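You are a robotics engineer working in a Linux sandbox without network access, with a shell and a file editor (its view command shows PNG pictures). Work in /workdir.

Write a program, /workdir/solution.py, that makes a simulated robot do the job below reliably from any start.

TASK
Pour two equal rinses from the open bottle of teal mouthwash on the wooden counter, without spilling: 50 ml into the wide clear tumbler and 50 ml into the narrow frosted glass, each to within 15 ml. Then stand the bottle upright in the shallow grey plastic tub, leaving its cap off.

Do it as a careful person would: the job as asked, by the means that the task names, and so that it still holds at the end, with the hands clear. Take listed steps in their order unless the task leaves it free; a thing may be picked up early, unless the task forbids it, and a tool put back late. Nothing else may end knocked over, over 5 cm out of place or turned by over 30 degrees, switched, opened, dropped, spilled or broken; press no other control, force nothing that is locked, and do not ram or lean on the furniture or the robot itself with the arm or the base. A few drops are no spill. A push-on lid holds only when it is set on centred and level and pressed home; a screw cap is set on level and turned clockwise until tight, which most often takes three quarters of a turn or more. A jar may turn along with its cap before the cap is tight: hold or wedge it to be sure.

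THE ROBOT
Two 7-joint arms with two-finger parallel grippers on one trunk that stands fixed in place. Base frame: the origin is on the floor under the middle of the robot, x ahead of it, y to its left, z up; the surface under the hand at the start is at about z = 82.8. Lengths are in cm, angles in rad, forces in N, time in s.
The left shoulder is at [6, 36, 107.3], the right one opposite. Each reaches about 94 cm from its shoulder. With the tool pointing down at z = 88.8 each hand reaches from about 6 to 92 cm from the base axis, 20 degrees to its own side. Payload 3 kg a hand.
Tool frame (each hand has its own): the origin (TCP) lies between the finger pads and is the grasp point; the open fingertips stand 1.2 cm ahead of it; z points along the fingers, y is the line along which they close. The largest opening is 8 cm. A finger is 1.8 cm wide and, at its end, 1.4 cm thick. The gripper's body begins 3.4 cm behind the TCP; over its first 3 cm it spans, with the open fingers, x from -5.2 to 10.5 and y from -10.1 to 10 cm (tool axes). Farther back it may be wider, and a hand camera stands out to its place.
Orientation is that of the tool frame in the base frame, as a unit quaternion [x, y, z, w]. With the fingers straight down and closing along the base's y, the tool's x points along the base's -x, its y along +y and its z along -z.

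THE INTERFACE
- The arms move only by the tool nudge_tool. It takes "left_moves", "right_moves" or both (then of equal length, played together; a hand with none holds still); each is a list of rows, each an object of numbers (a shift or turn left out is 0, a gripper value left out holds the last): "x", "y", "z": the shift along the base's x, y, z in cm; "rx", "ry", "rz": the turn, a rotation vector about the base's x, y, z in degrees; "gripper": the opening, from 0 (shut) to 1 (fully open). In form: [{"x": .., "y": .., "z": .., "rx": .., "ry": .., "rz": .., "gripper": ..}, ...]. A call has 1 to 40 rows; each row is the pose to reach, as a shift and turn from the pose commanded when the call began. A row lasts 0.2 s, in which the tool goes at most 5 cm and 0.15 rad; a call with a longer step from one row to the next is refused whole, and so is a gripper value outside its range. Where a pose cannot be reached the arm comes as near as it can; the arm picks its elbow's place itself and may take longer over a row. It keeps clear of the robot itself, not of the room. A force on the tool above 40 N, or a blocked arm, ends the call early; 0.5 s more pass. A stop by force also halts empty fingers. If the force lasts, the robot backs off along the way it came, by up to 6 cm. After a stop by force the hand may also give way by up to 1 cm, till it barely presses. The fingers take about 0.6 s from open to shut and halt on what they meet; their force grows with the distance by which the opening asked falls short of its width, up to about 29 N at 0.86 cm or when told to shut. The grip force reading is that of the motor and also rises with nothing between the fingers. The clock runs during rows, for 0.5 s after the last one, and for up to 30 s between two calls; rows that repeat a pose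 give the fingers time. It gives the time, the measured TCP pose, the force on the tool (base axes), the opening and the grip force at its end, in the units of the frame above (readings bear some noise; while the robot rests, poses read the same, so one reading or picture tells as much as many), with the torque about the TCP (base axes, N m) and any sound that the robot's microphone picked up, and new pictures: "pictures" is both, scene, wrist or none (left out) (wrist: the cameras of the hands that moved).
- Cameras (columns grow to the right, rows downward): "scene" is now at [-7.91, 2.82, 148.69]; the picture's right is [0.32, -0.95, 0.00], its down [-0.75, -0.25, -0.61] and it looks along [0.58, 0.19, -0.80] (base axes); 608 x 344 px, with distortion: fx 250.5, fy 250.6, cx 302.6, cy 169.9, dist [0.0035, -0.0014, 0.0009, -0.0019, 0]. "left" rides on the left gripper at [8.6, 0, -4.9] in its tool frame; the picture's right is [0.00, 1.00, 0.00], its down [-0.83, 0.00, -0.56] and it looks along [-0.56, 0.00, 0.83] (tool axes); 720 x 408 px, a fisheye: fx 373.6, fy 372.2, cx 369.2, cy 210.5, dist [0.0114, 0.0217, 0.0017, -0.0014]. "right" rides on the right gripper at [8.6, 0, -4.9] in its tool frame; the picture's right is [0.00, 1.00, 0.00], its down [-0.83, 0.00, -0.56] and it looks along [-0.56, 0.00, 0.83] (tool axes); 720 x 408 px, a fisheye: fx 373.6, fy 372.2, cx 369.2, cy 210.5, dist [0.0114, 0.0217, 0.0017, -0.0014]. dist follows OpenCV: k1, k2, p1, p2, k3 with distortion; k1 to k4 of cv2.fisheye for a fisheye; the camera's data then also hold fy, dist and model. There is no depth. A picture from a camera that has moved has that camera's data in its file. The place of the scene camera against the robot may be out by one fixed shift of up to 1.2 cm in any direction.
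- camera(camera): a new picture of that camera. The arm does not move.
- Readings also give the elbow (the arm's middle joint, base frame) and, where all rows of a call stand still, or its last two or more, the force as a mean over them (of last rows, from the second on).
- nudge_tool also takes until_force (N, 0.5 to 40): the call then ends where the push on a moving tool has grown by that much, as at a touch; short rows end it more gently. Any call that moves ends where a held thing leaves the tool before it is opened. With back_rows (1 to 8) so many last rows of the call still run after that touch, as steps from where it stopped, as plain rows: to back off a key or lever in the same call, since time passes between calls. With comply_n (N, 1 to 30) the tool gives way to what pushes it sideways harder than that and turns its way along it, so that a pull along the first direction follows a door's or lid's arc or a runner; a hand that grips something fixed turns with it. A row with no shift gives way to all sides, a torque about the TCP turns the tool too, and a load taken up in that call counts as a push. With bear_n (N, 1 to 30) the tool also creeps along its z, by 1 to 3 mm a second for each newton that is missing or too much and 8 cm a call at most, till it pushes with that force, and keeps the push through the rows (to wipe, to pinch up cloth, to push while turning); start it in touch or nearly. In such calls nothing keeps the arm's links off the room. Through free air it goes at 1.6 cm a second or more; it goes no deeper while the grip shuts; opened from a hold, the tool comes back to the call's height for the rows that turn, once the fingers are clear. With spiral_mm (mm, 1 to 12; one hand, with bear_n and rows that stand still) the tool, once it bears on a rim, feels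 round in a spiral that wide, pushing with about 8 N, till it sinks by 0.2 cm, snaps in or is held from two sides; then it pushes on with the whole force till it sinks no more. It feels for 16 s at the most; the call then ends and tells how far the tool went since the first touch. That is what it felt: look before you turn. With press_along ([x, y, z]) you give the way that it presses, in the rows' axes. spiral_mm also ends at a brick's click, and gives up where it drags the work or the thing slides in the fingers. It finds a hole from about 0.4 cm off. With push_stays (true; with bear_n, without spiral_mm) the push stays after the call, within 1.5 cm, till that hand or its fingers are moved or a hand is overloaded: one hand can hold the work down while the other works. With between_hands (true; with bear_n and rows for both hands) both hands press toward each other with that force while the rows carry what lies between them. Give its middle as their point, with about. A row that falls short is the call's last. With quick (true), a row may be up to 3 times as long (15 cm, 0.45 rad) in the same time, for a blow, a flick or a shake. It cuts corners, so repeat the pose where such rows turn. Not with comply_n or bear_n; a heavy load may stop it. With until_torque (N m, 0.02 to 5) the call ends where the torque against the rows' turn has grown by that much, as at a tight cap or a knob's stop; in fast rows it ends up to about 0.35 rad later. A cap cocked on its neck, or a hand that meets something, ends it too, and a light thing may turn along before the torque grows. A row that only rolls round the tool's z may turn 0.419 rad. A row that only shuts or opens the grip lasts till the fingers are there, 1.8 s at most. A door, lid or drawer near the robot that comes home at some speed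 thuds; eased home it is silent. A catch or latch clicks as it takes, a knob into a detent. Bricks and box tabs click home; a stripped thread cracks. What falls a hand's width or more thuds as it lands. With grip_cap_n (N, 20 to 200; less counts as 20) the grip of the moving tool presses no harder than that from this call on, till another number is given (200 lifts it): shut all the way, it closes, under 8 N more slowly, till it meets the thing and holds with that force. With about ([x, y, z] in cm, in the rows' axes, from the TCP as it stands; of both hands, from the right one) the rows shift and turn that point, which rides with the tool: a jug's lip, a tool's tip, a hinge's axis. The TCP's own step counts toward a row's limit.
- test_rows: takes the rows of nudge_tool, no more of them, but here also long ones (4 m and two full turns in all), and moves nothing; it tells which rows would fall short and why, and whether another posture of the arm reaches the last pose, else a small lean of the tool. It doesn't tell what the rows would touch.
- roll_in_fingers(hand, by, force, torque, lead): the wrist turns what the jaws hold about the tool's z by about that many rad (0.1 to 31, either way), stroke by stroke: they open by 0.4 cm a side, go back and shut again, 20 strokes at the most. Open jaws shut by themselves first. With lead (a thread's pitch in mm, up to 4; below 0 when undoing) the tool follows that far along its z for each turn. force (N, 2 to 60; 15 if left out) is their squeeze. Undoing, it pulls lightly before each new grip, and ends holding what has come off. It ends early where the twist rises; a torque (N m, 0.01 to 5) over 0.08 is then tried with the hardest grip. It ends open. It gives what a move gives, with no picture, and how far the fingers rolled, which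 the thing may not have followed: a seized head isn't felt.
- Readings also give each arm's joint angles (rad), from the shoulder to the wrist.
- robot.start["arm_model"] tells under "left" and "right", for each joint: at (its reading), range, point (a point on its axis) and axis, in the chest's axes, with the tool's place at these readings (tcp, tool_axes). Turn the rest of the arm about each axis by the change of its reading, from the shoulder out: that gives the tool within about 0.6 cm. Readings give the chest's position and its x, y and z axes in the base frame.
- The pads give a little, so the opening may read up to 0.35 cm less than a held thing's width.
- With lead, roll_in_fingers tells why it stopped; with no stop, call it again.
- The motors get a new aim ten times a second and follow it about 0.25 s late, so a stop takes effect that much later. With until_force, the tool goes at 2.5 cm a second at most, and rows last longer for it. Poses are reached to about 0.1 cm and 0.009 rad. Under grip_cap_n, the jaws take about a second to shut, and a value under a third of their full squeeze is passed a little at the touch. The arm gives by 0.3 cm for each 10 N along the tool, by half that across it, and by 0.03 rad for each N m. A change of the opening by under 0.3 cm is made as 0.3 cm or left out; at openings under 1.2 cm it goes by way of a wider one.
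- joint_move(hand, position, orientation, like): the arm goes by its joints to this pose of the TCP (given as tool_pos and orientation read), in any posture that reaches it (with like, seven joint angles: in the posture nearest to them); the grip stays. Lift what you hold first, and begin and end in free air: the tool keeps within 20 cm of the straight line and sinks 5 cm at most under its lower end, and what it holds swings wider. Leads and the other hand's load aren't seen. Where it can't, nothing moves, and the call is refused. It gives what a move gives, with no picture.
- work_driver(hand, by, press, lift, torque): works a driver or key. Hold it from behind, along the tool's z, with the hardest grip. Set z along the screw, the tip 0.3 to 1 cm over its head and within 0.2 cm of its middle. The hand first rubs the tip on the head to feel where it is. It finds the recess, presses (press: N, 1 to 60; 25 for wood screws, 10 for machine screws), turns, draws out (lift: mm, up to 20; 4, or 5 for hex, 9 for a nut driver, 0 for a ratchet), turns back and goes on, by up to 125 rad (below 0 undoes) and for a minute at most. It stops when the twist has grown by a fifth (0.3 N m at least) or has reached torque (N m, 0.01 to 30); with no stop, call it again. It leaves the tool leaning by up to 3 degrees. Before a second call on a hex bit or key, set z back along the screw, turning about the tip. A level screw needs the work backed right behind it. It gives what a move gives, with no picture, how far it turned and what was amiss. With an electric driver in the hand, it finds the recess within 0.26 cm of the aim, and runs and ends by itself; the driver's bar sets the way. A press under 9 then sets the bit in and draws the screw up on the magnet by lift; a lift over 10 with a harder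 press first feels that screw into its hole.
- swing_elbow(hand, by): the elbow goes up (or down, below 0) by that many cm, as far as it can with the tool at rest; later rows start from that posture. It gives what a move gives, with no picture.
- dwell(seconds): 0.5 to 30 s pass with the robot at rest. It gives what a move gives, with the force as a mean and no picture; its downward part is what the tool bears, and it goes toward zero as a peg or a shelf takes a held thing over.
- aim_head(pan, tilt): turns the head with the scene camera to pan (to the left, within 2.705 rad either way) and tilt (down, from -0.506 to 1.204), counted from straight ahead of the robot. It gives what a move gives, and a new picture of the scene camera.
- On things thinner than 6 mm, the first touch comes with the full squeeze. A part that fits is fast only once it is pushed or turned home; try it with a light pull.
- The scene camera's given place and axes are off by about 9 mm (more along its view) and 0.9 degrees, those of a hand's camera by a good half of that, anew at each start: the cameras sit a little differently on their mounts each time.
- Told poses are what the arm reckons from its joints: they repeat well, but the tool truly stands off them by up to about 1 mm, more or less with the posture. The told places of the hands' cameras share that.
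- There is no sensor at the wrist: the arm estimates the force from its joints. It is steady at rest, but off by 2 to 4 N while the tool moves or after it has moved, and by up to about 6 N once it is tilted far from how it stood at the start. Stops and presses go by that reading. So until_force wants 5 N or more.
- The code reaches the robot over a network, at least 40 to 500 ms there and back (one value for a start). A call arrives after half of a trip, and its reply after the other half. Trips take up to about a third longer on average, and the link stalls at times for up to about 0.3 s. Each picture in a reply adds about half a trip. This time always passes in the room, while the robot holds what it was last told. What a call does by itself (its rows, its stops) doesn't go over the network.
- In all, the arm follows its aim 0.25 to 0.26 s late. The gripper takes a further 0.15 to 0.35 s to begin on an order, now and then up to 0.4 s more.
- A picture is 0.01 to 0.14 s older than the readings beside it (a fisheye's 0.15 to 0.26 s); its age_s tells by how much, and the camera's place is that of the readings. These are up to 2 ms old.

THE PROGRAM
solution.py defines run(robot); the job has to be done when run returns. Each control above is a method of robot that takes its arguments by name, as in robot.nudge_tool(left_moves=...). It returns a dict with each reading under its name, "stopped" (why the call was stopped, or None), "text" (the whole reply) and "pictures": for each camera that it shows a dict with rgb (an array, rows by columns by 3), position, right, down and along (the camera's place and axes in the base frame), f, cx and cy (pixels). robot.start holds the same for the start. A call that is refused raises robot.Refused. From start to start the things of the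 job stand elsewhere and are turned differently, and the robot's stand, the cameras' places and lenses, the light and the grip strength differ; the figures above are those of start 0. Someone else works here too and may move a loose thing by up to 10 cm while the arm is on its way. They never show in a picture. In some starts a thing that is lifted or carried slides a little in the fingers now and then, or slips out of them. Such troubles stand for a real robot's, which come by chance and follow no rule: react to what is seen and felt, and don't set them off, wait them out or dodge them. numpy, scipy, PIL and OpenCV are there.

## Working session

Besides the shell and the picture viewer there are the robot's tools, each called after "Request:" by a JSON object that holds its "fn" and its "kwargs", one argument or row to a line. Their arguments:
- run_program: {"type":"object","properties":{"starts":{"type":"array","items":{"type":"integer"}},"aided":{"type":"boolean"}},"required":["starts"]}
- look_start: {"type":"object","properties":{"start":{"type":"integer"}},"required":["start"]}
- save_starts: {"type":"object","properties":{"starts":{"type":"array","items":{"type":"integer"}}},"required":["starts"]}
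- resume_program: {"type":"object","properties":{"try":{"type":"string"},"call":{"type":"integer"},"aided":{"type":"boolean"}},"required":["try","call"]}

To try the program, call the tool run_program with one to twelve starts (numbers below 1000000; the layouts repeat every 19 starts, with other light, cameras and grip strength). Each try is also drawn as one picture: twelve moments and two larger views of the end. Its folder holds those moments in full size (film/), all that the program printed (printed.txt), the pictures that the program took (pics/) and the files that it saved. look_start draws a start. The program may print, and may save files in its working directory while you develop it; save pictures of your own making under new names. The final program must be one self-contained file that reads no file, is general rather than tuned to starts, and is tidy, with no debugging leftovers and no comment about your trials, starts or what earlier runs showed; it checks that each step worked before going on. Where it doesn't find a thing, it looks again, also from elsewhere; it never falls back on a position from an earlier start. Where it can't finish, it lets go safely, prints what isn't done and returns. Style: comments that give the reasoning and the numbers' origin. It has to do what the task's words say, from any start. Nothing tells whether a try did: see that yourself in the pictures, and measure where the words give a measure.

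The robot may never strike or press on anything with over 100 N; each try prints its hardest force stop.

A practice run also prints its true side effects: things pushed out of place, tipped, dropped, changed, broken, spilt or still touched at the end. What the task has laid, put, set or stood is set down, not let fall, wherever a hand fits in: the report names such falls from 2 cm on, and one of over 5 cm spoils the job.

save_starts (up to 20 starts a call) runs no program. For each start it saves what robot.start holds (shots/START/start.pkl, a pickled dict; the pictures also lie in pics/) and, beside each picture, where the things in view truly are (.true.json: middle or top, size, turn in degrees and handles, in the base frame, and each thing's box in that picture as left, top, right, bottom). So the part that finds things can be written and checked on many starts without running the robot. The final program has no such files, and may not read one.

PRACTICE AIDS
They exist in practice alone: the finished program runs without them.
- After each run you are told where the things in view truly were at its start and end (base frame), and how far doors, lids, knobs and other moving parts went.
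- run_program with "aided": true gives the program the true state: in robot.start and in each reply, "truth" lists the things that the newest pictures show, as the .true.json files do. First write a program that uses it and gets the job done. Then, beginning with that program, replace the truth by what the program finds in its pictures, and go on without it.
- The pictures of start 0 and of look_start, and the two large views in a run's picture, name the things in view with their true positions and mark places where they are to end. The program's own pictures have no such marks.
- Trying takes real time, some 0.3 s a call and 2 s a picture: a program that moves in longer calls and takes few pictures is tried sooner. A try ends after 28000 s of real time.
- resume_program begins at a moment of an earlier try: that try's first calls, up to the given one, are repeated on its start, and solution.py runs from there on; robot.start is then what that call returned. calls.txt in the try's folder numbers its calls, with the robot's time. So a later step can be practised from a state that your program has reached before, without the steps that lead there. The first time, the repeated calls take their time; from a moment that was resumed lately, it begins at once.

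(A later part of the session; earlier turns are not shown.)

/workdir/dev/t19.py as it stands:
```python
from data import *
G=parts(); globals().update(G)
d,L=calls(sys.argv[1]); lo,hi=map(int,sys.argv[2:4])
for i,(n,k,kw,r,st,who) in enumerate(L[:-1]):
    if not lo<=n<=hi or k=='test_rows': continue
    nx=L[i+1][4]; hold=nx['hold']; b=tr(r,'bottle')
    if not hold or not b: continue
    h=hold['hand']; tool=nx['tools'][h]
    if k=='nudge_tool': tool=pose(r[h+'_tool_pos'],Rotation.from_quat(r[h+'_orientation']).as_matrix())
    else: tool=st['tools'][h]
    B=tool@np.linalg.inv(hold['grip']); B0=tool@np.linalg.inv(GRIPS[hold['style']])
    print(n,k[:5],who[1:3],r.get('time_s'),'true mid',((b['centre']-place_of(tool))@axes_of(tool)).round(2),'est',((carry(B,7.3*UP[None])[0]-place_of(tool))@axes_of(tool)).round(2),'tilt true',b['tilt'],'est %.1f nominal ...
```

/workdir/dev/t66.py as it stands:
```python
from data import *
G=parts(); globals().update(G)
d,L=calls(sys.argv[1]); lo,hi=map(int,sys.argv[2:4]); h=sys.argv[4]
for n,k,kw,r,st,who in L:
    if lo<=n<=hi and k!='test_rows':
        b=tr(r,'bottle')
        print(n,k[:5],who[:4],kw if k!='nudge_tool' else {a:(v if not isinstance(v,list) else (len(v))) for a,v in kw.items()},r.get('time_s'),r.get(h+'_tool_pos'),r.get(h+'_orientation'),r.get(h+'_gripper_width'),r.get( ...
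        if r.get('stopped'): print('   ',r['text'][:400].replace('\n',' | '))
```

```bash
cd /workdir/dev; cat t59.py; grep -H "left the tool" ../runs/*/log.txt | cut -c1-200; for s in 5 6 2 7 60; do echo == $s; cat ../runs/018_start$s/log.txt | grep -v TEST | cut -c1-160; done
```

```text
from data import *
G=parts(); globals().update(G)
rows=[]
for d in sorted(glob.glob('/workdir/runs/01[1236]*')):
    run=d.split('/')[-1]; d,L=calls(run); k_lift=0
    for i,(n,k,kw,r,st,who) in enumerate(L):
        if k=='nudge_tool' and who[1:3]==['follow','grasp']:
            k_lift+=1; h=st['hold']['hand']; pre=L[i-2][3]; b=tr(L[i-1][3],'bottle'); tool=st['tools'][h]
            B=pose(np.r_[b['centre'][:2],TOP],about(2,b['yaw'])); g=np.linalg.inv(B)@tool
            yaw=wrap(azimuth_of(g[:3,1])-90,180); p=place_of(g)*(1 if g[0,2]>0 else np.array([-1,-1,1]))
            a=tr(r,'bottle'); t2=pose(r[h+'_tool_pos'],Rotation.from_quat(r[h+'_orientation']).as_matrix())
            slide=(t2[2,3]-tool[2,3])-(a['centre'][2]-b['centre'][2]) if a else np.nan
            rows.append((run,k_lift,n,h,st['hold']['style'],pre[h+'_gripper_width'],pre[h+'_grasp_force'],p.round(1),round(yaw),b['tilt'],pre[h+'_force'],round(slide,1),bool(r['stopped']),a and a['tilt'],r['time_s']))
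pickle.dump(rows,open('/tmp/lifts.pkl','wb'))
print(len(rows))
bad={r[0].split('start')[1] for r in rows if r[12] or r[11]>1.0}
for r in rows:
    if r[0].split('start')[1] in bad or r[0].endswith('1904') or r[0].endswith('1907'): print(*r)
ok=[r for r in rows if not r[12] and r[11]<1]
print('ok: force',np.percentile([r[6] for r in ok],[0,25,50,75,100]),'width',np.percentile([r[5] for r in ok],[0,25,50,75,100]),'style1',np.mean([r[4] for r in ok]),'left',np.mean([r[3]=='left' for r in ok]))
../runs/010_start8/log.txt:[203 326.3]    STOP stopped in row 14 (right hand): the held thing left the tool; the commanded pose
../runs/011_start0/log.txt:[28 64.2]    STOP stopped in row 6 (left hand): the held thing left the tool; the commanded pose i
../runs/011_start10/log.txt:[74 132.9]    STOP stopped in row 6 (left hand): the held thing left the tool; the commanded pose i
../runs/011_start2/log.txt:[52 99.2]    STOP stopped in row 6 (left hand): the held thing left the tool; the commanded pose i
../runs/012_start36/log.txt:[27 68.0]    STOP stopped in row 6 (left hand): the held thing left the tool; the commanded pose i
../runs/012_start36/log.txt:[53 119.3]    STOP stopped in row 6 (left hand): the held thing left the tool; the commanded pose i
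../runs/012_start36/log.txt:[170 288.8]    STOP stopped in row 6 (left hand): the held thing left the tool; the commanded pose i
../runs/013_start10/log.txt:[75 136.8]    STOP stopped in row 5 (left hand): the held thing left the tool; the commanded pose i
../runs/013_start2/log.txt:[52 97.4]    STOP stopped in row 6 (left hand): the held thing left the tool; the commanded pose i
../runs/013_start60/log.txt:[48 98.6]    STOP stopped in row 6 (right hand): the held thing left the tool; the commanded pose 
../runs/016_start1904/log.txt:[75 125.9]    STOP stopped in row 4 (left hand): the held thing left the tool; the commanded pose i
../runs/018_start3803/log.txt:[54 95.0]    STOP stopped in row 6 (right hand): the held thing left the tool; the commanded pose 
../runs/018_start5/log.txt:[110 174.9]    STOP stopped in row 6 (right hand): the held thing left the tool; the commanded pose 
../runs/018_start5/log.txt:[119 185.1]    STOP stopped in row 6 (right hand): the held thing left the tool; the commanded pose 
../runs/018_start60/log.txt:[27 63.8]    STOP stopped in row 6 (right hand): the held thing left the tool; the commanded pose 
../runs/018_start60/log.txt:[36 73.7]    STOP stopped in row 5 (right hand): the held thing left the tool; the commanded pose 
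== 5
[19 30.6] FORCE stall
[52 93.7] The tumbler holds 15 ml.
[65 109.9] The tumbler holds 17 ml.
[78 125.8] The tumbler holds 17 ml.
[79 127.8] Setback: the tumbler does not fill up to a rinse.
[99 162.7]    STOP stopped in row 7 (right hand): the force on the tool changed by as much as was a
[110 174.9]    STOP stopped in row 6 (right hand): the held thing left the tool; the commanded pose 
[110 174.9] Setback: the bottle is not in the fingers any more.
[119 185.1]    STOP stopped in row 6 (right hand): the held thing left the tool; the commanded pose 
[119 185.1] Setback: the bottle is not in the fingers any more.
[146 222.2] The tumbler holds 48 ml.
[169 255.9] The glass holds 49 ml.
[184 278.3]    STOP stopped in row 7 (right hand): the force on the tool changed by as much as was a
[194 290.6] inspect tumbler left
[199 299.8] inspect glass right
[215 326.2] left in bottle 4 98 gone 84
== 6
[36 75.8]    STOP stopped in row 6 (right hand): the force on the tool changed by as much as was a
[73 128.6] The tumbler holds 48 ml.
[85 146.4]    STOP stopped in row 7 (left hand): the force on the tool changed by as much as was as
[107 178.7]    STOP stopped in row 8 (right hand): the force on the tool changed by as much as was a
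[133 216.7] OUT OF SIGHT [-0.01871956 -0.01891842 -0.01527709  0.25      ]
[135 219.2] The glass holds 27 ml.
[148 237.9]    STOP stopped in row 7 (right hand): the force on the tool changed by as much as was a
[178 290.3] The glass holds 50 ml.
[194 317.4]    STOP stopped in row 9 (right hand): the force on the tool changed by as much as was a
[204 332.7] inspect tumbler left
[209 342.9] inspect glass right
[227 372.2] left in bottle 4 98 gone 95
== 2
[34 76.2] Setback: the right arm fell short.
[36 79.8] Setback: the right arm fell short.
[52 103.7]    STOP stopped in row 7 (right hand): the force on the tool changed by as much as was a
[87 153.7] The tumbler holds 50 ml.
[110 183.1] The glass holds 46 ml.
[125 201.9]    STOP stopped in row 7 (left hand): the force on the tool changed by as much as was as
[135 217.1] inspect tumbler left
[140 225.2] inspect glass left
[158 253.9] left in bottle 4 108 gone 85
== 7
[46 100.7] The tumbler holds 46 ml.
[70 144.7] The glass holds 46 ml.
[86 175.4]    STOP stopped in row 8 (left hand): the force on the tool changed by as much as was as
[96 191.4] inspect tumbler left
[101 201.3] inspect glass left
[117 228.7] left in bottle 4 108 gone 84
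== 60
[27 63.8]    STOP stopped in row 6 (right hand): the held thing left the tool; the commanded pose 
[27 63.8] Setback: the bottle is not in the fingers any more.
[36 73.7]    STOP stopped in row 5 (right hand): the held thing left the tool; the commanded pose 
[36 73.7] Setback: the bottle is not in the fingers any more.
[54 94.2]    STOP stopped in row 7 (right hand): the force on the tool changed by as much as was a
[87 142.9] The tumbler holds 47 ml.
[109 178.6] The glass holds 44 ml.
[124 198.2]    STOP stopped in row 8 (right hand): the force on the tool changed by as much as was a
[135 214.6] inspect tumbler left
[140 224.1] inspect glass right
[158 250.4] left in bottle 4 130 gone 62
```

```bash
cd /workdir/dev; python t66.py 018_start2 26 54 right | cut -c1-330; cat ../runs/018_start2/log.txt | cut -c1-260; grep -l "fell short" ../runs/*/printed.txt ../runs/*/log.txt
```

```text
26 nudge ['nudge', 'set_fingers', 'grasp', 'take'] {'right_moves': 1} 61.6 [78.17, -17.44, 91.2] [0.943, 0.173, 0.278, -0.055] 4.07 42.6 [-2.3, 2.6, -1.7] ([79.9, -16.7, 90.1], 0)
27 camer ['look', 'grasp', 'take', 'advance'] {'camera': 'right'} None None None None None None ([79.9, -16.7, 90.1], 0)
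28 nudge ['nudge', 'follow', 'grasp', 'take'] {'right_moves': 6} 63.6 [78.13, -17.47, 104.17] [0.944, 0.173, 0.276, -0.055] 1.57 41.8 [-0.9, 2.2, -6.5] ([79.2, -17.0, 98.1], 1)
29 camer ['look', 'track', '_t', 'advance'] {'camera': 'right'} None None None None None None ([79.2, -17.0, 98.1], 1)
31 nudge ['nudge', 'follow', 'travel', 'go_over'] {'right_moves': 23} 69.6 [67.68, -15.14, 112.26] [-0.247, 0.949, -0.05, -0.191] 1.57 41.9 [-1.7, 2.2, -3.5] ([67.5, -15.2, 106.1], 10)
32 nudge ['nudge', 'follow', 'travel', 'go_over'] {'right_moves': 21} 74.4 [71.44, -9.11, 104.21] [0.677, 0.68, 0.2, -0.199] 1.57 41.9 [-2.3, 2.3, -5.3] ([71.4, -7.9, 98.1], 1)
33 camer ['look', 'track', '_t', 'set_down'] {'camera': 'right'} None None None None None None ([71.4, -7.9, 98.1], 1)
34 nudge ['nudge', 'follow', 'move', 'set_down'] {'right_moves': 4} 76.2 [71.61, -9.16, 96.12] [0.678, 0.676, 0.204, -0.205] 1.58 42.1 [-5.3, 1.1, 17.8] ([71.5, -7.8, 90.1], 1)
36 nudge ['nudge', 'follow', 'travel', 'park'] {'right_moves': 14} 79.8 [37.98, -51.85, 118.87] [0.001, 0.986, 0.0, -0.167] 1.58 41.9 [-1.5, 1.4, -5.4] ([37.8, -51.7, 112.7], 9)
38 nudge ['nudge', 'follow', 'travel', 'closer_views'] {'left_moves': 23} 85.5 [37.91, -51.93, 118.85] [0.0, 0.986, 0.001, -0.168] 1.58 41.9 [-2.9, 0.2, -3.0] ([37.6, -51.8, 112.7], 9)
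39 nudge ['nudge', 'follow', 'travel', 'closer_views'] {'left_moves': 3} 86.7 [37.92, -51.93, 118.84] [0.0, 0.986, 0.001, -0.168] 1.58 41.9 [-2.5, 0.2, -3.4] ([37.7, -51.8, 112.7], 9)
40 camer ['look', 'closer_views', 'find_again', 'recover'] {'camera': 'left'} None None None None None None ([37.6, -51.8, 112.7], 9)
42 nudge ['nudge', 'follow', 'travel', 'park'] {'left_moves': 23} 92.2 [37.94, -51.91, 118.84] [0.0, 0.986, 0.001, -0.168] 1.57 41.8 [-4.3, 2.6, -6.5] ([37.7, -51.8, 112.7], 9)
43 nudge ['nudge', 'follow', 'travel', 'park'] {'left_moves': 2} 93.1 [37.94, -51.91, 118.85] [0.0, 0.986, 0.001, -0.168] 1.57 42.3 [-3.8, 1.8, -6.7] ([37.7, -51.8, 112.7], 9)
44 camer ['look', 'track', '_t', 'advance'] {'camera': 'right'} None None None None None None ([37.7, -51.8, 112.7], 9)
46 nudge ['nudge', 'follow', 'travel', 'go_over'] {'right_moves': 10} 97.0 [64.57, -19.16, 109.31] [-0.002, 0.974, 0.0, -0.225] 1.53 41.2 [-1.9, 1.2, -3.8] ([63.5, -19.1, 103.0], 2)
47 camer ['look', 'track', '_t', 'set_down'] {'camera': 'right'} None None None None None None ([63.5, -19.1, 103.0], 3)
48 nudge ['nudge', 'follow', 'move', 'set_down'] {'right_moves': 4} 98.8 [64.81, -19.27, 100.11] [0.004, 0.971, -0.002, -0.238] 1.53 42.0 [-1.4, 3.5, -4.7] ([63.6, -19.2, 93.8], 1)
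49 camer ['look', 'track', '_t', 'set_down'] {'camera': 'right'} None None None None None None ([63.6, -19.2, 93.8], 1)
50 nudge ['nudge', 'feel', 'set_down', 'stand_aside'] {'right_moves': 7, 'until_force': 8} 101.3 [64.74, -19.23, 97.04] [-0.001, 0.971, 0.001, -0.24] 1.53 42.2 [0.4, 2.4, -2.7] ([63.5, -19.1, 90.7], 1)
51 camer ['look', 'track', '_t', 'set_down'] {'camera': 'right'} None None None None None None ([63.5, -19.1, 90.7], 1)
52 nudge ['nudge', 'feel', 'set_down', 'stand_aside'] {'right_moves': 13, 'until_force': 8} 103.7 [64.81, -19.19, 96.46] [-0.001, 0.97, 0.0, -0.241] 1.53 41.5 [-2.8, 2.3, -2.7] ([63.5, -19.1, 90.1], 1)
    time_s: 103.7 | left_tool_pos: [38.07, 51.93, 120.0] | left_orientation: [0.003, 1.0, -0.002, -0.001] | left_force: [0.4, 1.2, -0.1] | left_wrist_torque: [-0.38, 0.09, 0.12] | left_gripper_width: 7.99 | left_grasp_force: 0.1 | left_joint angles: [0.215, -0.744, -0.485, 2.325, -0.318, 1.504, -0.138] | left_elbow: [-8.79, 43.2
53 camer ['look', 'track', '_t', 'set_down'] {'camera': 'right'} None None None None None None ([63.5, -19.1, 90.1], 1)
54 nudge ['nudge', 'set_fingers', 'let_go', 'set_down'] {'right_moves': 1} 105.7 [64.82, -19.19, 96.47] [-0.001, 0.971, 0.001, -0.24] 6.43 0.1 [-3.7, 2.2, -0.9] ([63.6, -19.0, 90.1], 0)
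[34 76.2] Setback: the right arm fell short.
[36 79.8] Setback: the right arm fell short.
[52 103.7]    STOP stopped in row 7 (right hand): the force on the tool changed by as much as was a
[87 153.7] The tumbler holds 50 ml.
[110 183.1] The glass holds 46 ml.
[125 201.9]    STOP stopped in row 7 (left hand): the force on the tool changed by as much as was as
[135 217.1] inspect tumbler left
[140 225.2] inspect glass left
[158 253.9] left in bottle 4 108 gone 85
../runs/018_start2/log.txt
```

```bash
cd /workdir/dev; cat parts/40_arm.py parts/50_plan.py
```

```text
# ---------------------------------------------------------------------------- hand and arm

CAMERA = np.array([8.6, 0.0, -4.9])     # in the tool frame; it looks 34 degrees off the fingers
DOWN = tool_axes(0.0, 90.0)
DOUBTFUL = 0.01                         # the ease of a pose that the arm may or may not reach


def hand_balls(opening):
    """Balls (x, y, z, radius) that fill the hand, in the tool frame: from the robot's
    description and from pictures that the one hand's camera took of the other."""
    balls = [(0, 0, -13.5, 4.8), (0, 0, -18, 5.0), (0, 0, -25, 5.2), (6.3, 0, -8.3, 1.6), (9.2, 0, -7.2, 1.7)]
    for s in (-1, 1):
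        finger = s * (opening / 2 + 0.7)
        balls += [(x, finger, z, 0.72) for x in (-0.3, 0.3) for z in (0.5, -0.6)] + [(0, finger + s * 0.8, -2.3, 1.3)]
        balls += [(-4, s * 0.7, z, 1.4) for z in (-5.4, -7.4)]
        balls += [(x, s * y, z, 0.8) for x, z in ((9.3, -5.6), (10.3, -7.2), (8.2, -6.4)) for y in (0.5, 1.5)]
    for z, radius, count in ((-4.95, 1.5, 13), (-6.4, 2.1, 9), (-8.3, 2.7, 7)):
        balls += [(0, y, z, radius) for y in np.linspace(radius - 10.2, 10.2 - radius, count)]
    return np.array(balls)


def held_balls(grip):
    """Points on the bottle as balls in the tool frame.  grip is the tool's pose in the bottle's frame."""
    heights = np.r_[np.linspace(0, 9.6, 8), 10.4, 11.4, 12.4, 14.6]
    points = np.vstack([flask_ring(h, 12) for h in heights] + [heading(np.arange(0, 360, 45)) * 1.66 + 12.8 * UP])
    return np.column_stack([carry(np.linalg.inv(grip), points), np.zeros(len(points))])


def placed(balls, tools):
    centres = carry(tools, balls[:, :3])
    return np.concatenate([centres, np.broadcast_to(balls[:, 3:], centres.shape[:-1] + (1,))], -1)


def posture(hand, tools):
    """How the arm holds these poses, with its elbow up as its controller keeps it: how easily
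    (1 with room to spare in all joints, 0 at a limit), the reading of joint 7 (rad), and balls
    that fill wrist, forearm and elbow.  The lengths are those of robot.start['arm_model']: the
    wrist's centre lies 20.7 cm behind the TCP and 8.8 cm off the tool's axis, upper arm and
    forearm are 32.7 and 39.3 cm long, and joint 5 is bent 0.21 rad against the forearm."""
    shoulder = np.array([6, 36 * SIDE[hand], 107.3])
    x, z = tools[..., :3, 0], tools[..., :3, 2]
    centre = place_of(tools) - 20.7 * z
    offset = unit(across(shoulder + 20 * UP - centre, z))
    for _ in range(20):
        wrist = centre + 8.8 * offset
        reach = norm(wrist - shoulder)
        along = unit(wrist - shoulder)
        normal = unit(np.cross(UP, along))
        above = np.cross(along, normal)
        bend = np.arccos(np.clip((39.28 ** 2 + reach ** 2 - 32.66 ** 2) / (2 * 39.28 * reach), -1, 1))[..., None]
        axis5 = np.cos(bend + 0.21) * along - np.sin(bend + 0.21) * above
        wanted = unit(-across(axis5, z))
        offset = unit(0.5 * offset + wanted)
    elbow = wrist - 39.28 * (np.cos(bend) * along - np.sin(bend) * above)
    axis6 = np.cross(z, offset)
    q5 = np.arctan2(dot(np.cross(normal, axis6), axis5), dot(normal, axis6))
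    q6 = np.arccos(np.clip(dot(axis5, z), -1, 1))
    q7 = wrap(0.785 - SIDE[hand] * np.arctan2(dot(np.cross(offset, x), z), dot(offset, x)), 2 * np.pi) - 0.785
    ease = np.min([(2.3 - np.abs(q5)) / 0.7, (q6 - 0.15) / 0.5, (3 - q6) / 0.4,
                   (2.76 - np.abs(q7 + 0.785)) / 0.4, 1 - 20 * norm(offset - wanted)], 0)
    # Joint 7 runs from -3.65 to 2.08.  With joint 6 near 0 the wrist is singular: a small swing
    # of the elbow then changes joints 5 and 7 a lot, and only the robot can tell if it will do.
    singular = q6 < 0.4
    ease = np.min([np.where(singular, np.maximum(ease, DOUBTFUL), ease), (71 - reach) / 5, (reach - 27) / 8], 0)
    q7 = np.where(singular, np.nan, q7)
    inward = -SIDE[hand] * axis6        # the forearm's cover bulges to this side
    parts = [(wrist, 6.0), (wrist + 8 * inward, 5.3), (0.72 * wrist + 0.28 * elbow + 4 * inward, 6.7),
             (0.45 * wrist + 0.55 * elbow, 6.7), (0.2 * wrist + 0.8 * elbow, 7.0), (elbow, 8.0)]
    return ease, q7, np.stack([np.concatenate([p, np.full_like(bend, r)], -1) for p, r in parts], -2)


def gap_between(balls, others):
    """Distance of each of the balls from the nearest of the others (k, 4)."""
    a, b = balls[..., :3], others[:, :3]
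    squares = dot(a, a)[..., None] - 2 * a @ b.T + dot(b, b)
    return (np.sqrt(np.maximum(squares, 0)) - others[:, 3]).min(-1) - balls[..., 3]


class Limb:
    """An arm with its fingers at an opening, and with the bottle in them if a grip is given."""

    def __init__(self, hand, opening, grip=None):
        self.hand, self.grip = hand, grip
        self.own = hand_balls(opening)
        self.load = np.zeros((0, 4)) if grip is None else held_balls(grip)

    def balls(self, tools):
        """All that it takes up in these poses, as (k, 4), thinned out to one ball in 2 cm."""
        parts = [posture(self.hand, tools)[2], placed(self.own, tools), placed(self.load, tools)]
        balls = np.concatenate(parts, -2).reshape(-1, 4)
        return balls[np.unique((balls / 2).round(), axis=0, return_index=True)[1]] + [0, 0, 0, 0.5]

    def assess(self, room, paths, skip=(), others=None):
        """For each path (n, k, 4, 4), the least ease of the arm and its least gap to the room on
        the way.  The other arm's balls count as 4 cm thicker, since its posture is less sure."""
        ease, q7, arm = posture(self.hand, paths)
        ease = np.where((np.abs(np.diff(q7)) > 2).any(1), -1, ease.min(1))
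        gap = np.full(len(paths), -1.0)
        able = ease > 0
        skip = tuple(skip) + (() if self.grip is None else ('bottle',))
        parts = [(np.concatenate([arm[able], placed(self.own, paths[able])], 2), skip),
                 (placed(self.load, paths[able]), skip + ('counter',))]
        gaps = [room.gap(balls[..., :3], unseen) - balls[..., 3] for balls, unseen in parts]
        if others is not None:
            gaps += [gap_between(balls, others) - 4 for balls, _ in parts]
        gap[able] = np.concatenate(gaps, 2).min((1, 2), initial=np.inf)
        return ease, gap

    def rate(self, room, paths, skip=(), others=None, least=0.5):
        """A mark for each path: up to 2 for ease and 3 cm of room, -inf where it cannot be gone."""
        ease, gap = self.assess(room, paths, skip, others)
        mark = np.sqrt(np.clip(ease, 0, 1)) + np.sqrt(np.clip((gap - least) / 3, 0, 1)) - (ease <= DOUBTFUL)
        return np.where((ease > 0) & (gap > least), mark, -np.inf)


def yaw_and_lean(tool):
    """A tool's orientation as a lean (rotation vector) from straight down, then a turn about the vertical."""
    q = Rotation.from_matrix(axes_of(tool) @ DOWN.T).as_quat()
    yaw = np.degrees(2 * np.arctan2(q[2], q[3]))
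    return yaw, turn_of(about(2, -yaw) @ axes_of(tool) @ DOWN.T)


def glide(a, b, step=4.5, spin=8.0, long_way=False):
    """Poses from a to b in steps of at most so many cm and degrees.  The lean changes evenly in
    the hand's own axes, so a bottle in it is never tipped farther than at a or b."""
    (yaw_a, lean_a), (yaw_b, lean_b) = yaw_and_lean(a), yaw_and_lean(b)
    swing = wrap(yaw_b - yaw_a)
    swing -= 360 * np.copysign(long_way, swing)
    way = place_of(b) - place_of(a)
    count = int(np.ceil(max(norm(way) / step, 1.05 * np.hypot(swing, norm(lean_b - lean_a)) / spin, 1)))
    t = np.arange(1, count + 1)[:, None] / count
    return pose(place_of(a) + t * way, about(2, yaw_a + t[:, 0] * swing) @ turn(lean_a + t * (lean_b - lean_a)) @ DOWN)


def through(first, keys, **pace):
    return np.concatenate([glide(a, b, **pace) for a, b in zip([first, *keys], keys)])


def hover(hand, tool, height):
    """A pose over this one, with the fingers nearly down, in which the wrist can turn freely.
    At a pitch of 75 degrees a held bottle leans by 30 at most, far from where it would spill."""
    axes = tool_axes(yaw_and_lean(tool)[0], 75.0)
    inward = unit((np.array([6, 36 * SIDE[hand], 0]) - place_of(tool)) * [1, 1, 0])
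    over = np.r_[place_of(tool)[:2], max(TOP + height, place_of(tool)[2])]
    options = pose(over + np.arange(0, 21, 4)[:, None] * inward, axes)
    return options[np.argmax(np.minimum(posture(hand, options)[0], 0.4))]


def routes(room, limb, a, b, others):
    """Paths through free air from a to b, the shortest first: two for each way round that the
    wrist may turn.  With the TCP 23 cm over the counter a held bottle clears the glasses by 3 cm."""
    # An arm that has once been stretched straight does not bend back by itself.
    if posture(limb.hand, b)[0] <= 0:
        return []
    found = {False: [], True: []}
    for height, long_way in itertools.product((23, 29, 35), found):
        over_a, over_b = hover(limb.hand, a, height), hover(limb.hand, b, height)
        for start, end in itertools.product(([over_a], []), ([over_b], [])):
            leave, arrive = (start or [a])[0], (end or [b])[0]
            parts = [through(a, start)] if start else []
            parts += [glide(leave, arrive, long_way=long_way)] + ([glide(arrive, b)] if end else [])
            path = np.concatenate(parts)
            ease, gap = limb.assess(room, path[None, :max(len(path) - 1, 1)], others=others)
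            if ease[0] > 0 and gap[0] > 0.5:
                found[long_way].append((len(path) + 12 * max(3 - gap[0], 0) + 40 * max(0.5 - ease[0], 0), path))
    best = [route for some in found.values() for route in sorted(some, key=lambda f: f[0])[:2]]
    return [path for _, path in sorted(best, key=lambda f: f[0])]


# ---------------------------------------------------------------------------- planning

# The fingers take the flask by its flat faces, coming along its wide side with the camera on
# top, so that pouring is a plain pitch forward.  These are the tool's poses in the bottle's frame:
# as deep as the palm allows, which stays 0.5 cm off the shoulder.  The steeper one lifts the
# hand over the basin, but dips the camera lower in a pour.
GRIPS = [pose((-1.3, 0, 8.5), tool_axes(0.0, 45.0)), pose((-1.9, 0, 8.4), tool_axes(0.0, 57.0))]
HELD, OPEN = 4.2, 6.4           # openings of the fingers: on the flask, and 1.1 cm off each face
BACK_OFF = np.array([-3.4, 0, 7.3])     # from the grip to where the fingertips are over the mouth
LIFT = 13 * UP                          # the bottle's foot then clears the glasses by 2.5 cm
RINSES = ('tumbler', 'glass')
ENTRY_TILT = 30.0                       # a pour begins and ends here; a full bottle runs over at 60


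def flask_cells():
    """The middles of cells of 0.25 cm that fill the bottle's hollow, and one cell's volume."""
    x, y, z = grid(*(np.arange(low + 0.125, high, 0.25) for low, high in ((-4, 4), (-2.25, 2.25), (FLASK_FLOOR, 14.6))))
    half = np.interp(z, *FLASK.T)
    inside = (x / (half - FLASK_WALL)) ** 4 + (y / (half * FLASK_FLAT - FLASK_WALL)) ** 4 < 1
    return np.column_stack([x, y, z])[inside], 0.25 ** 3


CELLS, CELL = flask_cells()


def lip_of(roll):
    """The lowest point of the mouth, for a bottle that is rolled about its axis and then tipped."""
    mouth = flask_ring(FLASK[-1, 0], 48, FLASK_WALL)
    return mouth[np.argmax(mouth @ heading(-roll))]


def tilt_for(content, roll):
    """The tilt at which the bottle keeps just this much; it loses about 7 ml for each degree."""
    tilts = np.arange(120.0, 39.0, -4.0)
    depths = (CELLS - lip_of(roll)) @ (about(1, tilts) @ about(2, roll))[:, 2].T
    return float(np.interp(content, (depths < 0).sum(0) * CELL, tilts))


def rate_stands(room, hand, grip, bottles):
    """How well the hand can set the bottle down in each pose and leave it, or come and take it."""
    keys = [bottles @ shifted(grip, by) for by in (BACK_OFF, BACK_OFF / 2, 0 * UP, LIFT / 2, LIFT)]
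    return Limb(hand, OPEN).rate(room, np.stack(keys, 1), ('bottle',), least=0.2)


def tub_stands(room, hand, grip):
    """Poses for the bottle in the tub, the best first.  The tub's floor is 6.6 cm wide and the
    flask 4.2 cm thick; turned by 20 degrees it still has 0.5 cm on each side."""
    tub = room.things['tub']
    end, swing, along = grid((0, 180), np.arange(-20, 21, 5), (0, -2.5, 2.5))
    bottles = pose(tub.place + along[:, None] * heading(tub.yaw) + TUB_FLOOR * UP, about(2, tub.yaw + end + swing))
    marks = rate_stands(room, hand, grip, bottles) - (swing / 22) ** 2 - np.abs(along) / 12
    return ranked(marks, bottles)


def ranked(marks, options):
    """(mark, option) for all that can be done, the best first."""
    return [(marks[i], options[i]) for i in np.argsort(-marks) if np.isfinite(marks[i])]


class Pour(namedtuple('Pour', 'name azimuth roll lift')):
    """A way to pour into the named glass: the bottle is rolled about its axis and tips toward
    azimuth; its lip stays lift above the least height that the glass allows."""

    # The stream lands 1 to 2 cm beyond the lip, so the lip stays this far short of the middle.
    SHORT = {'tumbler': 1.4, 'glass': 0.7}

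    def bottle(self, grip, tilts):
        """The bottle's poses for a glass at the origin and an azimuth of 0.  The lip sinks as the
        bottle tips: as far as leaves 1.2 cm between the rim and the bottle or the hand.  At the
        entry tilt it is another 5.5 cm higher, so that the foot clears a glass that was moved."""
        axes = about(1, tilts) @ about(2, self.roll)
        heights = SOLIDS[self.name][3] + np.arange(17, 1.4, -0.25)
        lips = np.multiply.outer(heights + TOP, UP) - [self.SHORT[self.name], 0, 0]
        bottles = pose(lips[:, None] - axes @ lip_of(self.roll), axes)
        balls = placed(np.vstack([hand_balls(HELD), held_balls(grip)]), bottles @ grip)
        gap = (gap_to(self.name, Thing(TOP * UP, 0.0), balls[..., :3]) - balls[..., 3]).min(-1)
        lowest = np.maximum((gap > 1.2).cumprod(0).sum(0) - 1, 0)
        lifts = self.lift + np.interp(tilts, (ENTRY_TILT, 65), (5.5, 0))
        return shifted(bottles[lowest, np.arange(len(tilts))], np.multiply.outer(lifts - TOP, UP))

    def tools(self, room, grip, tilts):
        glass = pose(room.things[self.name].place, about(2, self.azimuth))
        return glass[..., None, :, :] @ self.bottle(grip, np.array(tilts, float)) @ grip

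    def sweep(self, room, grip, remains):
        """The hand's poses from the entry tilt until the bottle keeps so much, and for 6 degrees
        more: the flow lags behind the tilt, and the bottle may be emptier than it looked."""
        return self.tools(room, grip, tilts_between(ENTRY_TILT, tilt_for(remains, self.roll) + 6))


def tilts_between(first, last, step=7.0):
    return np.linspace(first, last, int(abs(last - first) / step) + 2)


def pours(room, hand, grip, name, remains):
    """Ways to pour into a glass until the bottle keeps so much, the best first.  A rolled bottle
    pours from a corner of its mouth and a high lip aims worse, so both are last resorts."""
    azimuths = np.arange(0.0, 360.0, 10.0)
    limb, marks, options = Limb(hand, HELD, grip), [], []
    for roll, lift in ((0, 0), (0, 1.5), (20, 0), (-20, 0), (35, 0), (-35, 0), (0, 3)):
        paths = Pour(name, azimuths, roll, lift).sweep(room, grip, remains)
        marks.append(limb.rate(room, paths, (name,), least=1.0) - np.sqrt(abs(roll)) / 5 - lift / 3)
        options += [Pour(name, azimuth, roll, lift) for azimuth in azimuths]
        if np.max(marks[-1]) > 1.5:
            break
    return ranked(np.concatenate(marks), options)


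def viewpoints(room, hand, name, steepness, others, screens, distances=(22, 28, 35, 42, 50)):
    """Poses from which the hand's camera, under the hand, sees a thing from nearby and so
    many degrees above the level, the best first.  The arm keeps clear of the balls in others,
    and its sight of those in screens."""
    azimuth, slope, distance, pan = grid(range(0, 360, 10), steepness + np.array([0, 8, 16]), distances, (0, -28, 28))
    target = room.things[name].place + 3 * UP
    away = np.sin(np.radians(slope))[:, None] * UP - np.cos(np.radians(slope))[:, None] * heading(azimuth)
    axes = tool_axes(azimuth + pan + 180, 180 - 34 - slope)
    tools = pose(target + distance[:, None] * away - axes @ CAMERA, axes)
    marks = Limb(hand, 8.0).rate(room, tools[:, None], others=others, least=2.0)
    # The cone from the camera to the thing's foot, as a row of balls that shrink toward the camera.
    share = np.linspace(0.08, 1, 16)
    cone = np.dstack([target + (distance[:, None] * share)[..., None] * away[:, None],
                      np.tile((1 - share) * 3.5, (len(tools), 1))])
    clear = np.minimum(room.gap(cone[..., :3], (name, 'counter')) - cone[..., 3], gap_between(cone, screens)).min(1)
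    # Bare wood is the best ground to see mouthwash against.
    ground = np.clip(room.gap(target - 2 * UP + 9 * heading(azimuth), ('counter', name)), 0, 3)
    marks += np.clip(clear, -2, 1.5) / 2 + ground / 8 - (slope - steepness) / 25 - distance / 18 - np.abs(pan) / 100
    return ranked(np.where(clear > -1.5, marks, -np.inf), tools)
```

```bash
cd /workdir/dev; python t19.py 018_start2 24 54 | cut -c1-200; cat parts/20_see.py | sed -n '/def displaced/,$p' | head -150
```

```text
27 camer ['grasp', 'take'] None true mid [ 0.98 -0.07  1.95] est [ 0.97 -0.    1.94] tilt true 0 est 0.4 nominal 0.4 None None
28 nudge ['follow', 'grasp'] 63.6 true mid [-2.3  -0.01  5.74] est [0.97 0.   1.94] tilt true 1 est 0.6 nominal 0.6 1.57 41.8
29 camer ['track', '_t'] None true mid [-2.3  -0.01  5.74] est [0.97 0.   1.94] tilt true 1 est 0.6 nominal 0.6 None None
31 nudge ['follow', 'travel'] 69.6 true mid [-2.21  0.04  5.75] est [ 0.97 -0.    1.94] tilt true 10 est 10.2 nominal 10.2 1.57 41.9
32 nudge ['follow', 'travel'] 74.4 true mid [-2.29 -0.05  5.79] est [ 0.97 -0.    1.94] tilt true 1 est 0.3 nominal 0.3 1.57 41.9
33 camer ['track', '_t'] None true mid [-2.29 -0.05  5.79] est [ 0.97 -0.    1.94] tilt true 1 est 0.3 nominal 0.3 None None
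34 nudge ['follow', 'move'] 76.2 true mid [-2.2  -0.1   5.77] est [0.97 0.   1.94] tilt true 1 est 0.6 nominal 0.6 1.58 42.1
36 nudge ['follow', 'travel'] 79.8 true mid [-1.86  0.15  5.89] est [ 0.97 -0.    1.94] tilt true 9 est 13.8 nominal 13.8 1.58 41.9
38 nudge ['follow', 'travel'] 85.5 true mid [-1.74  0.12  5.91] est [0.97 0.   1.94] tilt true 9 est 13.7 nominal 13.7 1.58 41.9
39 nudge ['follow', 'travel'] 86.7 true mid [-1.83  0.12  5.87] est [0.97 0.   1.94] tilt true 9 est 13.7 nominal 13.7 1.58 41.9
40 camer ['closer_views', 'find_again'] None true mid [-1.73  0.12  5.9 ] est [0.97 0.   1.94] tilt true 9 est 13.7 nominal 13.7 None None
42 nudge ['follow', 'travel'] 92.2 true mid [-1.81  0.1   5.87] est [0.97 0.   1.94] tilt true 9 est 13.7 nominal 13.7 1.57 41.8
43 nudge ['follow', 'travel'] 93.1 true mid [-1.81  0.1   5.88] est [0.97 0.   1.94] tilt true 9 est 13.7 nominal 13.7 1.57 42.3
44 camer ['track', '_t'] None true mid [-1.81  0.1   5.88] est [-1.76  0.03  6.09] tilt true 9 est 6.7 nominal 13.7 None None
46 nudge ['follow', 'travel'] 97.0 true mid [-1.81  0.06  6.14] est [-1.76  0.03  6.09] tilt true 2 est 0.1 nominal 7.0 1.53 41.2
47 camer ['track', '_t'] None true mid [-1.81  0.06  6.14] est [-1.73  0.    6.03] tilt true 3 est 1.7 nominal 7.0 None None
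48 nudge ['follow', 'move'] 98.8 true mid [-1.84  0.1   6.15] est [-1.73  0.    6.03] tilt true 1 est 0.4 nominal 5.5 1.53 42.0
49 camer ['track', '_t'] None true mid [-1.84  0.1   6.15] est [-1.79  0.02  6.13] tilt true 1 est 0.4 nominal 5.5 None None
50 nudge ['feel', 'set_down'] 101.3 true mid [-1.86  0.12  6.19] est [-1.79  0.02  6.13] tilt true 1 est 0.1 nominal 5.2 1.53 42.2
51 camer ['track', '_t'] None true mid [-1.86  0.12  6.19] est [-1.76  0.03  6.15] tilt true 1 est 0.5 nominal 5.2 None None
52 nudge ['feel', 'set_down'] 103.7 true mid [-1.82  0.09  6.23] est [-1.76  0.03  6.15] tilt true 1 est 0.7 nominal 5.1 1.53 41.5
```

```bash
cd /workdir/dev; cat data.py; cat tail.py; cat build.sh; cat t56.py
```

```text
import pickle,glob,numpy as np,sys
sys.path.insert(0,'/workdir/dev')
KEY={'bottle':'mouthwash bottle','tumbler':'rinsing cup','glass':'toothbrush glass','tub':'drip tub'}
def parts(*names):
    g={}
    for f in sorted(glob.glob('/workdir/dev/parts/*.py')):
        if not names or any(n in f for n in names): exec(compile(open(f).read(),f,'exec'),g)
    return g
def sets(pat='007_*'):
    for d in sorted(glob.glob('/workdir/runs/'+pat)):
        log=pickle.load(open(d+'/log.pkl','rb')); T=log[7][4]
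        yield d.split('_')[-1],log,{k:(np.array(T[v]['centre'][:2]+[82.8]),T[v]['yaw']+(90 if k=='tub' else 0)) for k,v in KEY.items()}

def start_pics(s):
    from lib import load_cam
    d=glob.glob(f'/workdir/runs/007_{s}')[0]; out=[]
    for h in('left','right'):
        c=load_cam(f'{d}/pics/000_{h}.png'); out.append((h,dict(c.d,rgb=c.rgb)))
    return out
def layout_room(G,s,things=None):
    base,L=pickle.load(open('/workdir/dev/layouts.pkl','rb')); o,T=L[s]
    r=G['Room'].__new__(G['Room']); r.things={k:G['Thing'](*v) for k,v in (things or T).items()}
    r.front,r.wall,r.basin,r.clutter=base['front']+o[0],base['wall']+o[0],base['basin']+o[1],base['clutter']
    r.sheet=G['Sheet'](np.array([20,-75])+o,np.array([21,-74])+o,.5); return r
def calls(run):
    d=glob.glob(f'/workdir/runs/{run}')[0]; return d,pickle.load(open(d+'/calls.pkl','rb'))
def tr(reply,name):
    return next((t for t in reply.get('truth',[]) if t['name']==KEY[name]),None)
def pic(G,d,n,hand,mounts):
    from lib import load_cam
    c=load_cam(f'{d}/pics/{n:03d}_{hand}.png'); return G['View'](dict(c.d,rgb=c.rgb),mounts[hand])
def pics_of(d,L):
    """call number -> {hand: png}, by the order of the calls that gave pictures"""
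    files=sorted(f for f in glob.glob(d+'/pics/*.png') if not f.split('/')[-1].startswith('000'))
    groups={}
    for f in files: groups.setdefault(f.split('/')[-1][:3],{})[f.split('_')[-1][:-4]]=f
    ns=[n for n,k,kw,r,st,who in L if k=='camera' or kw.get('pictures')]
    return dict(zip(ns,groups.values()))
def view(G,f,mounts):
    from lib import load_cam
    c=load_cam(f); return G['View'](dict(c.d,rgb=c.rgb),mounts[f.split('_')[-1][:-4]])


# ---- dev tail: logs calls, never part of the final program
import pickle as _pk, sys as _sys, traceback as _tb, time as _tm
_run = run
class _Spy:
    def __init__(s, r): s._r = r; s.log = []; s.start = r.start; s.Refused = r.Refused; s.n = 0; s.t = 0
    def __getattr__(s, k):
        f = getattr(s._r, k)
        def g(**kw):
            r = f(**kw); s.n += 1; s.t = r.get('time_s', s.t)
            d = {a: b for a, b in r.items() if a != 'pictures'}
            j = _J[0]; who = []; fr = _sys._getframe(1)
            while fr and len(who) < 7: who.append(fr.f_code.co_name); fr = fr.f_back
            st = dict(todo=list(j.todo), things=j.room and {n: tuple(t) for n, t in j.room.things.items()}, mounts={h: m.copy() for h, m in j.arms.mounts.items()},
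                      hold=j.hold and dict(j.hold.__dict__, grip=j.hold.grip()), tools={h: j.arms.tool(h) for h in SIDE}, poured=dict(j.poured), filled=j.filled)
            s.log.append((s.n, k, {a: (len(b) if isinstance(b, list) else b) for a, b in kw.items()}, d, st, who))
            if k == 'test_rows' and 'every row' not in r['text']: print('   TEST', r['text'][r['text'].find('('):][:130])
            if r.get('stopped'): print('   STOP', r['stopped'][:80])
            return r
        return g
_J = [None]; _init = Job.__init__
def _i(s, r): _J[0] = s; _init(s, r)
Job.__init__ = _i
def inspect(j):
    for name in ('tumbler', 'glass'):
        got = 0
        for hand in sorted(SIDE, key=lambda h: -SIDE[h] * j.room.things[name].place[1]):
            others = j.balls(OTHER[hand]); seen = []
            for _, tool in viewpoints(j.room, hand, name, 14, others, others, (17, 22, 28))[:60]:
                if got < INSPECT and all(norm(place_of(tool) - p) > 12 for p in seen) and j.travel(hand, tool, rest=1):
                    j.arms.look(hand); got += 1; seen.append(place_of(tool)); print('inspect', name, hand)
            j.park(hand)
    v = j.closer_views('bottle'); p = j.room.things['bottle'].place + TUB_FLOOR * UP
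    if v: left = (read_bottle(v, p)[1] - FLASK_FLOOR) * FLASK_SECTION; print('left in bottle', len(v), round(left), 'gone', round(j.filled - left))
INSPECT = 1
INJECT = [] and [((68, -15), (50, -8), 'bottle', (6, 6)), ((59, -1), (44, 3), 'tumbler', (-2, 8)), ((52, 7), (65, 11), 'glass', (7, -6)), ((51, 3), (46, 13), 'tub', (-3, -9)),
          ((51, -17), (60, 3), 'bottle', (3.5, 2)), ((59, -23), (63, 8), 'glass', (-2.5, -1.5)), ((56, -9), (63, 17), 'tub', (2, 3))]
_survey = Job.survey
def _s(j):
    _survey(j); T = j.room.things
    for b, g, name, d in INJECT:
        if norm(T['bottle'].place[:2] - b) < 2 and norm(T['glass'].place[:2] - g) < 2:
            T[name] = Thing(T[name].place + (*d, 0), T[name].yaw + 25); print('INJECT', name, d); break
Job.survey = _s
_FORCE = {}
def _s2(j):
    _s(j); b = j.room.things['bottle'].place[:2]
    if norm(b - FORCE_STALL) < 2: j.filled += 100; _FORCE['stall'] = 1; print('FORCE stall')
    if norm(b - FORCE_LOST) < 2: _FORCE['lost'] = 1
Job.survey = _s2
_rec = Job.recover
def _r(j, sb):
    if 'fill up' in str(sb) and _FORCE.pop('stall', 0): j.filled -= 100; j.marks.clear()
    return _rec(j, sb)
Job.recover = _r
_trk = Job.track
def _t(j, view=None):
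    v = _trk(j, view)
    if j.poured['glass'] > 12 and _FORCE.pop('lost', 0): j.hold.out_of_sight = True
    if j.hold.out_of_sight and not hasattr(j.hold, 'told'): j.hold.told = 1; print('OUT OF SIGHT', j.hold.seen - j.hold.first)
    return v
Job.track = _t
FORCE_STALL, FORCE_LOST = (64.7, -32.6), (58.4, -18.9)
def run(robot):
    global print
    spy = _Spy(robot); out = open('log.txt', 'w'); import builtins
    def print(*a): builtins.print(f'[{spy.n} {spy.t:.1f}]', *a, file=out); out.flush()
    try:
        _run(spy); t = spy.t
        if INSPECT and not _J[0].hold: inspect(_J[0])
    except Exception: _tb.print_exc(file=out); builtins.print('CRASH', _tb.format_exc()[-300:])
    finally:
        j = _J[0]; builtins.print('todo', j.todo, {k: round(v) for k, v in j.poured.items()}, 'filled', j.filled and round(j.filled), 't', spy.t)
        _pk.dump(spy.log, open('calls.pkl', 'wb')); out.close()
#!/bin/sh
# build.sh [dev]: assemble solution.py (dev adds the logging tail)
cd /workdir/dev; cat parts/*.py > ../solution.py
[ "$1" = dev ] && cat tail.py >> ../solution.py
python -c "import ast;ast.parse(open('/workdir/solution.py').read())"
# replay the real Hold.track on all recorded held pictures; error against the truth
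from data import *
G=parts(); globals().update(G)
from multiprocessing import Pool
import time
R=pickle.load(open('held2.pkl','rb'))
def one(run):
    out=[]
    for r in R:
        if r['run']!=run: continue
        v=view(G,r['f'],r['mounts']); B0=r['tool']@np.linalg.inv(GRIPS[r['style']]); t=time.process_time()
        if r['first']:
            seen,sc=fit_collar(v,B0,np.zeros(4),(-.9,.9),(-.3,.3),(-.4,.7)); H=Hold(r['hand'],r['style'],[],fit_lean(v,B0,seen))
        else: H.track(v,r['tool'])
        t=time.process_time()-t
        B=r['tool']@np.linalg.inv(H.grip())
        out.append((run,r['n'],r['first'],norm(carry(B,7.3*UP[None])[0]-r['centre']),tilt_of(B)-r['tilt'],r['tilt'],t,H.seen-H.first))
    return out
with Pool(2) as p: O=sum(p.map(one,sorted({r['run'] for r in R}),1),[])
pickle.dump(O,open('/tmp/O56.pkl','wb'))
e=np.array([o[3] for o in O]); dt=np.array([o[4] for o in O]); print(len(O),'err',np.percentile(e,[50,90,99,100]).round(2),'tilt',np.percentile(abs(dt),[50,90,99,100]).round(1),'time',np.median([o[6] for o in O]))
for o in O:
    if o[3]>0.8 or abs(o[4])>5: print(o[0],o[1],o[2],round(o[3],2),round(o[4],1),o[5],o[7].round(2))
```

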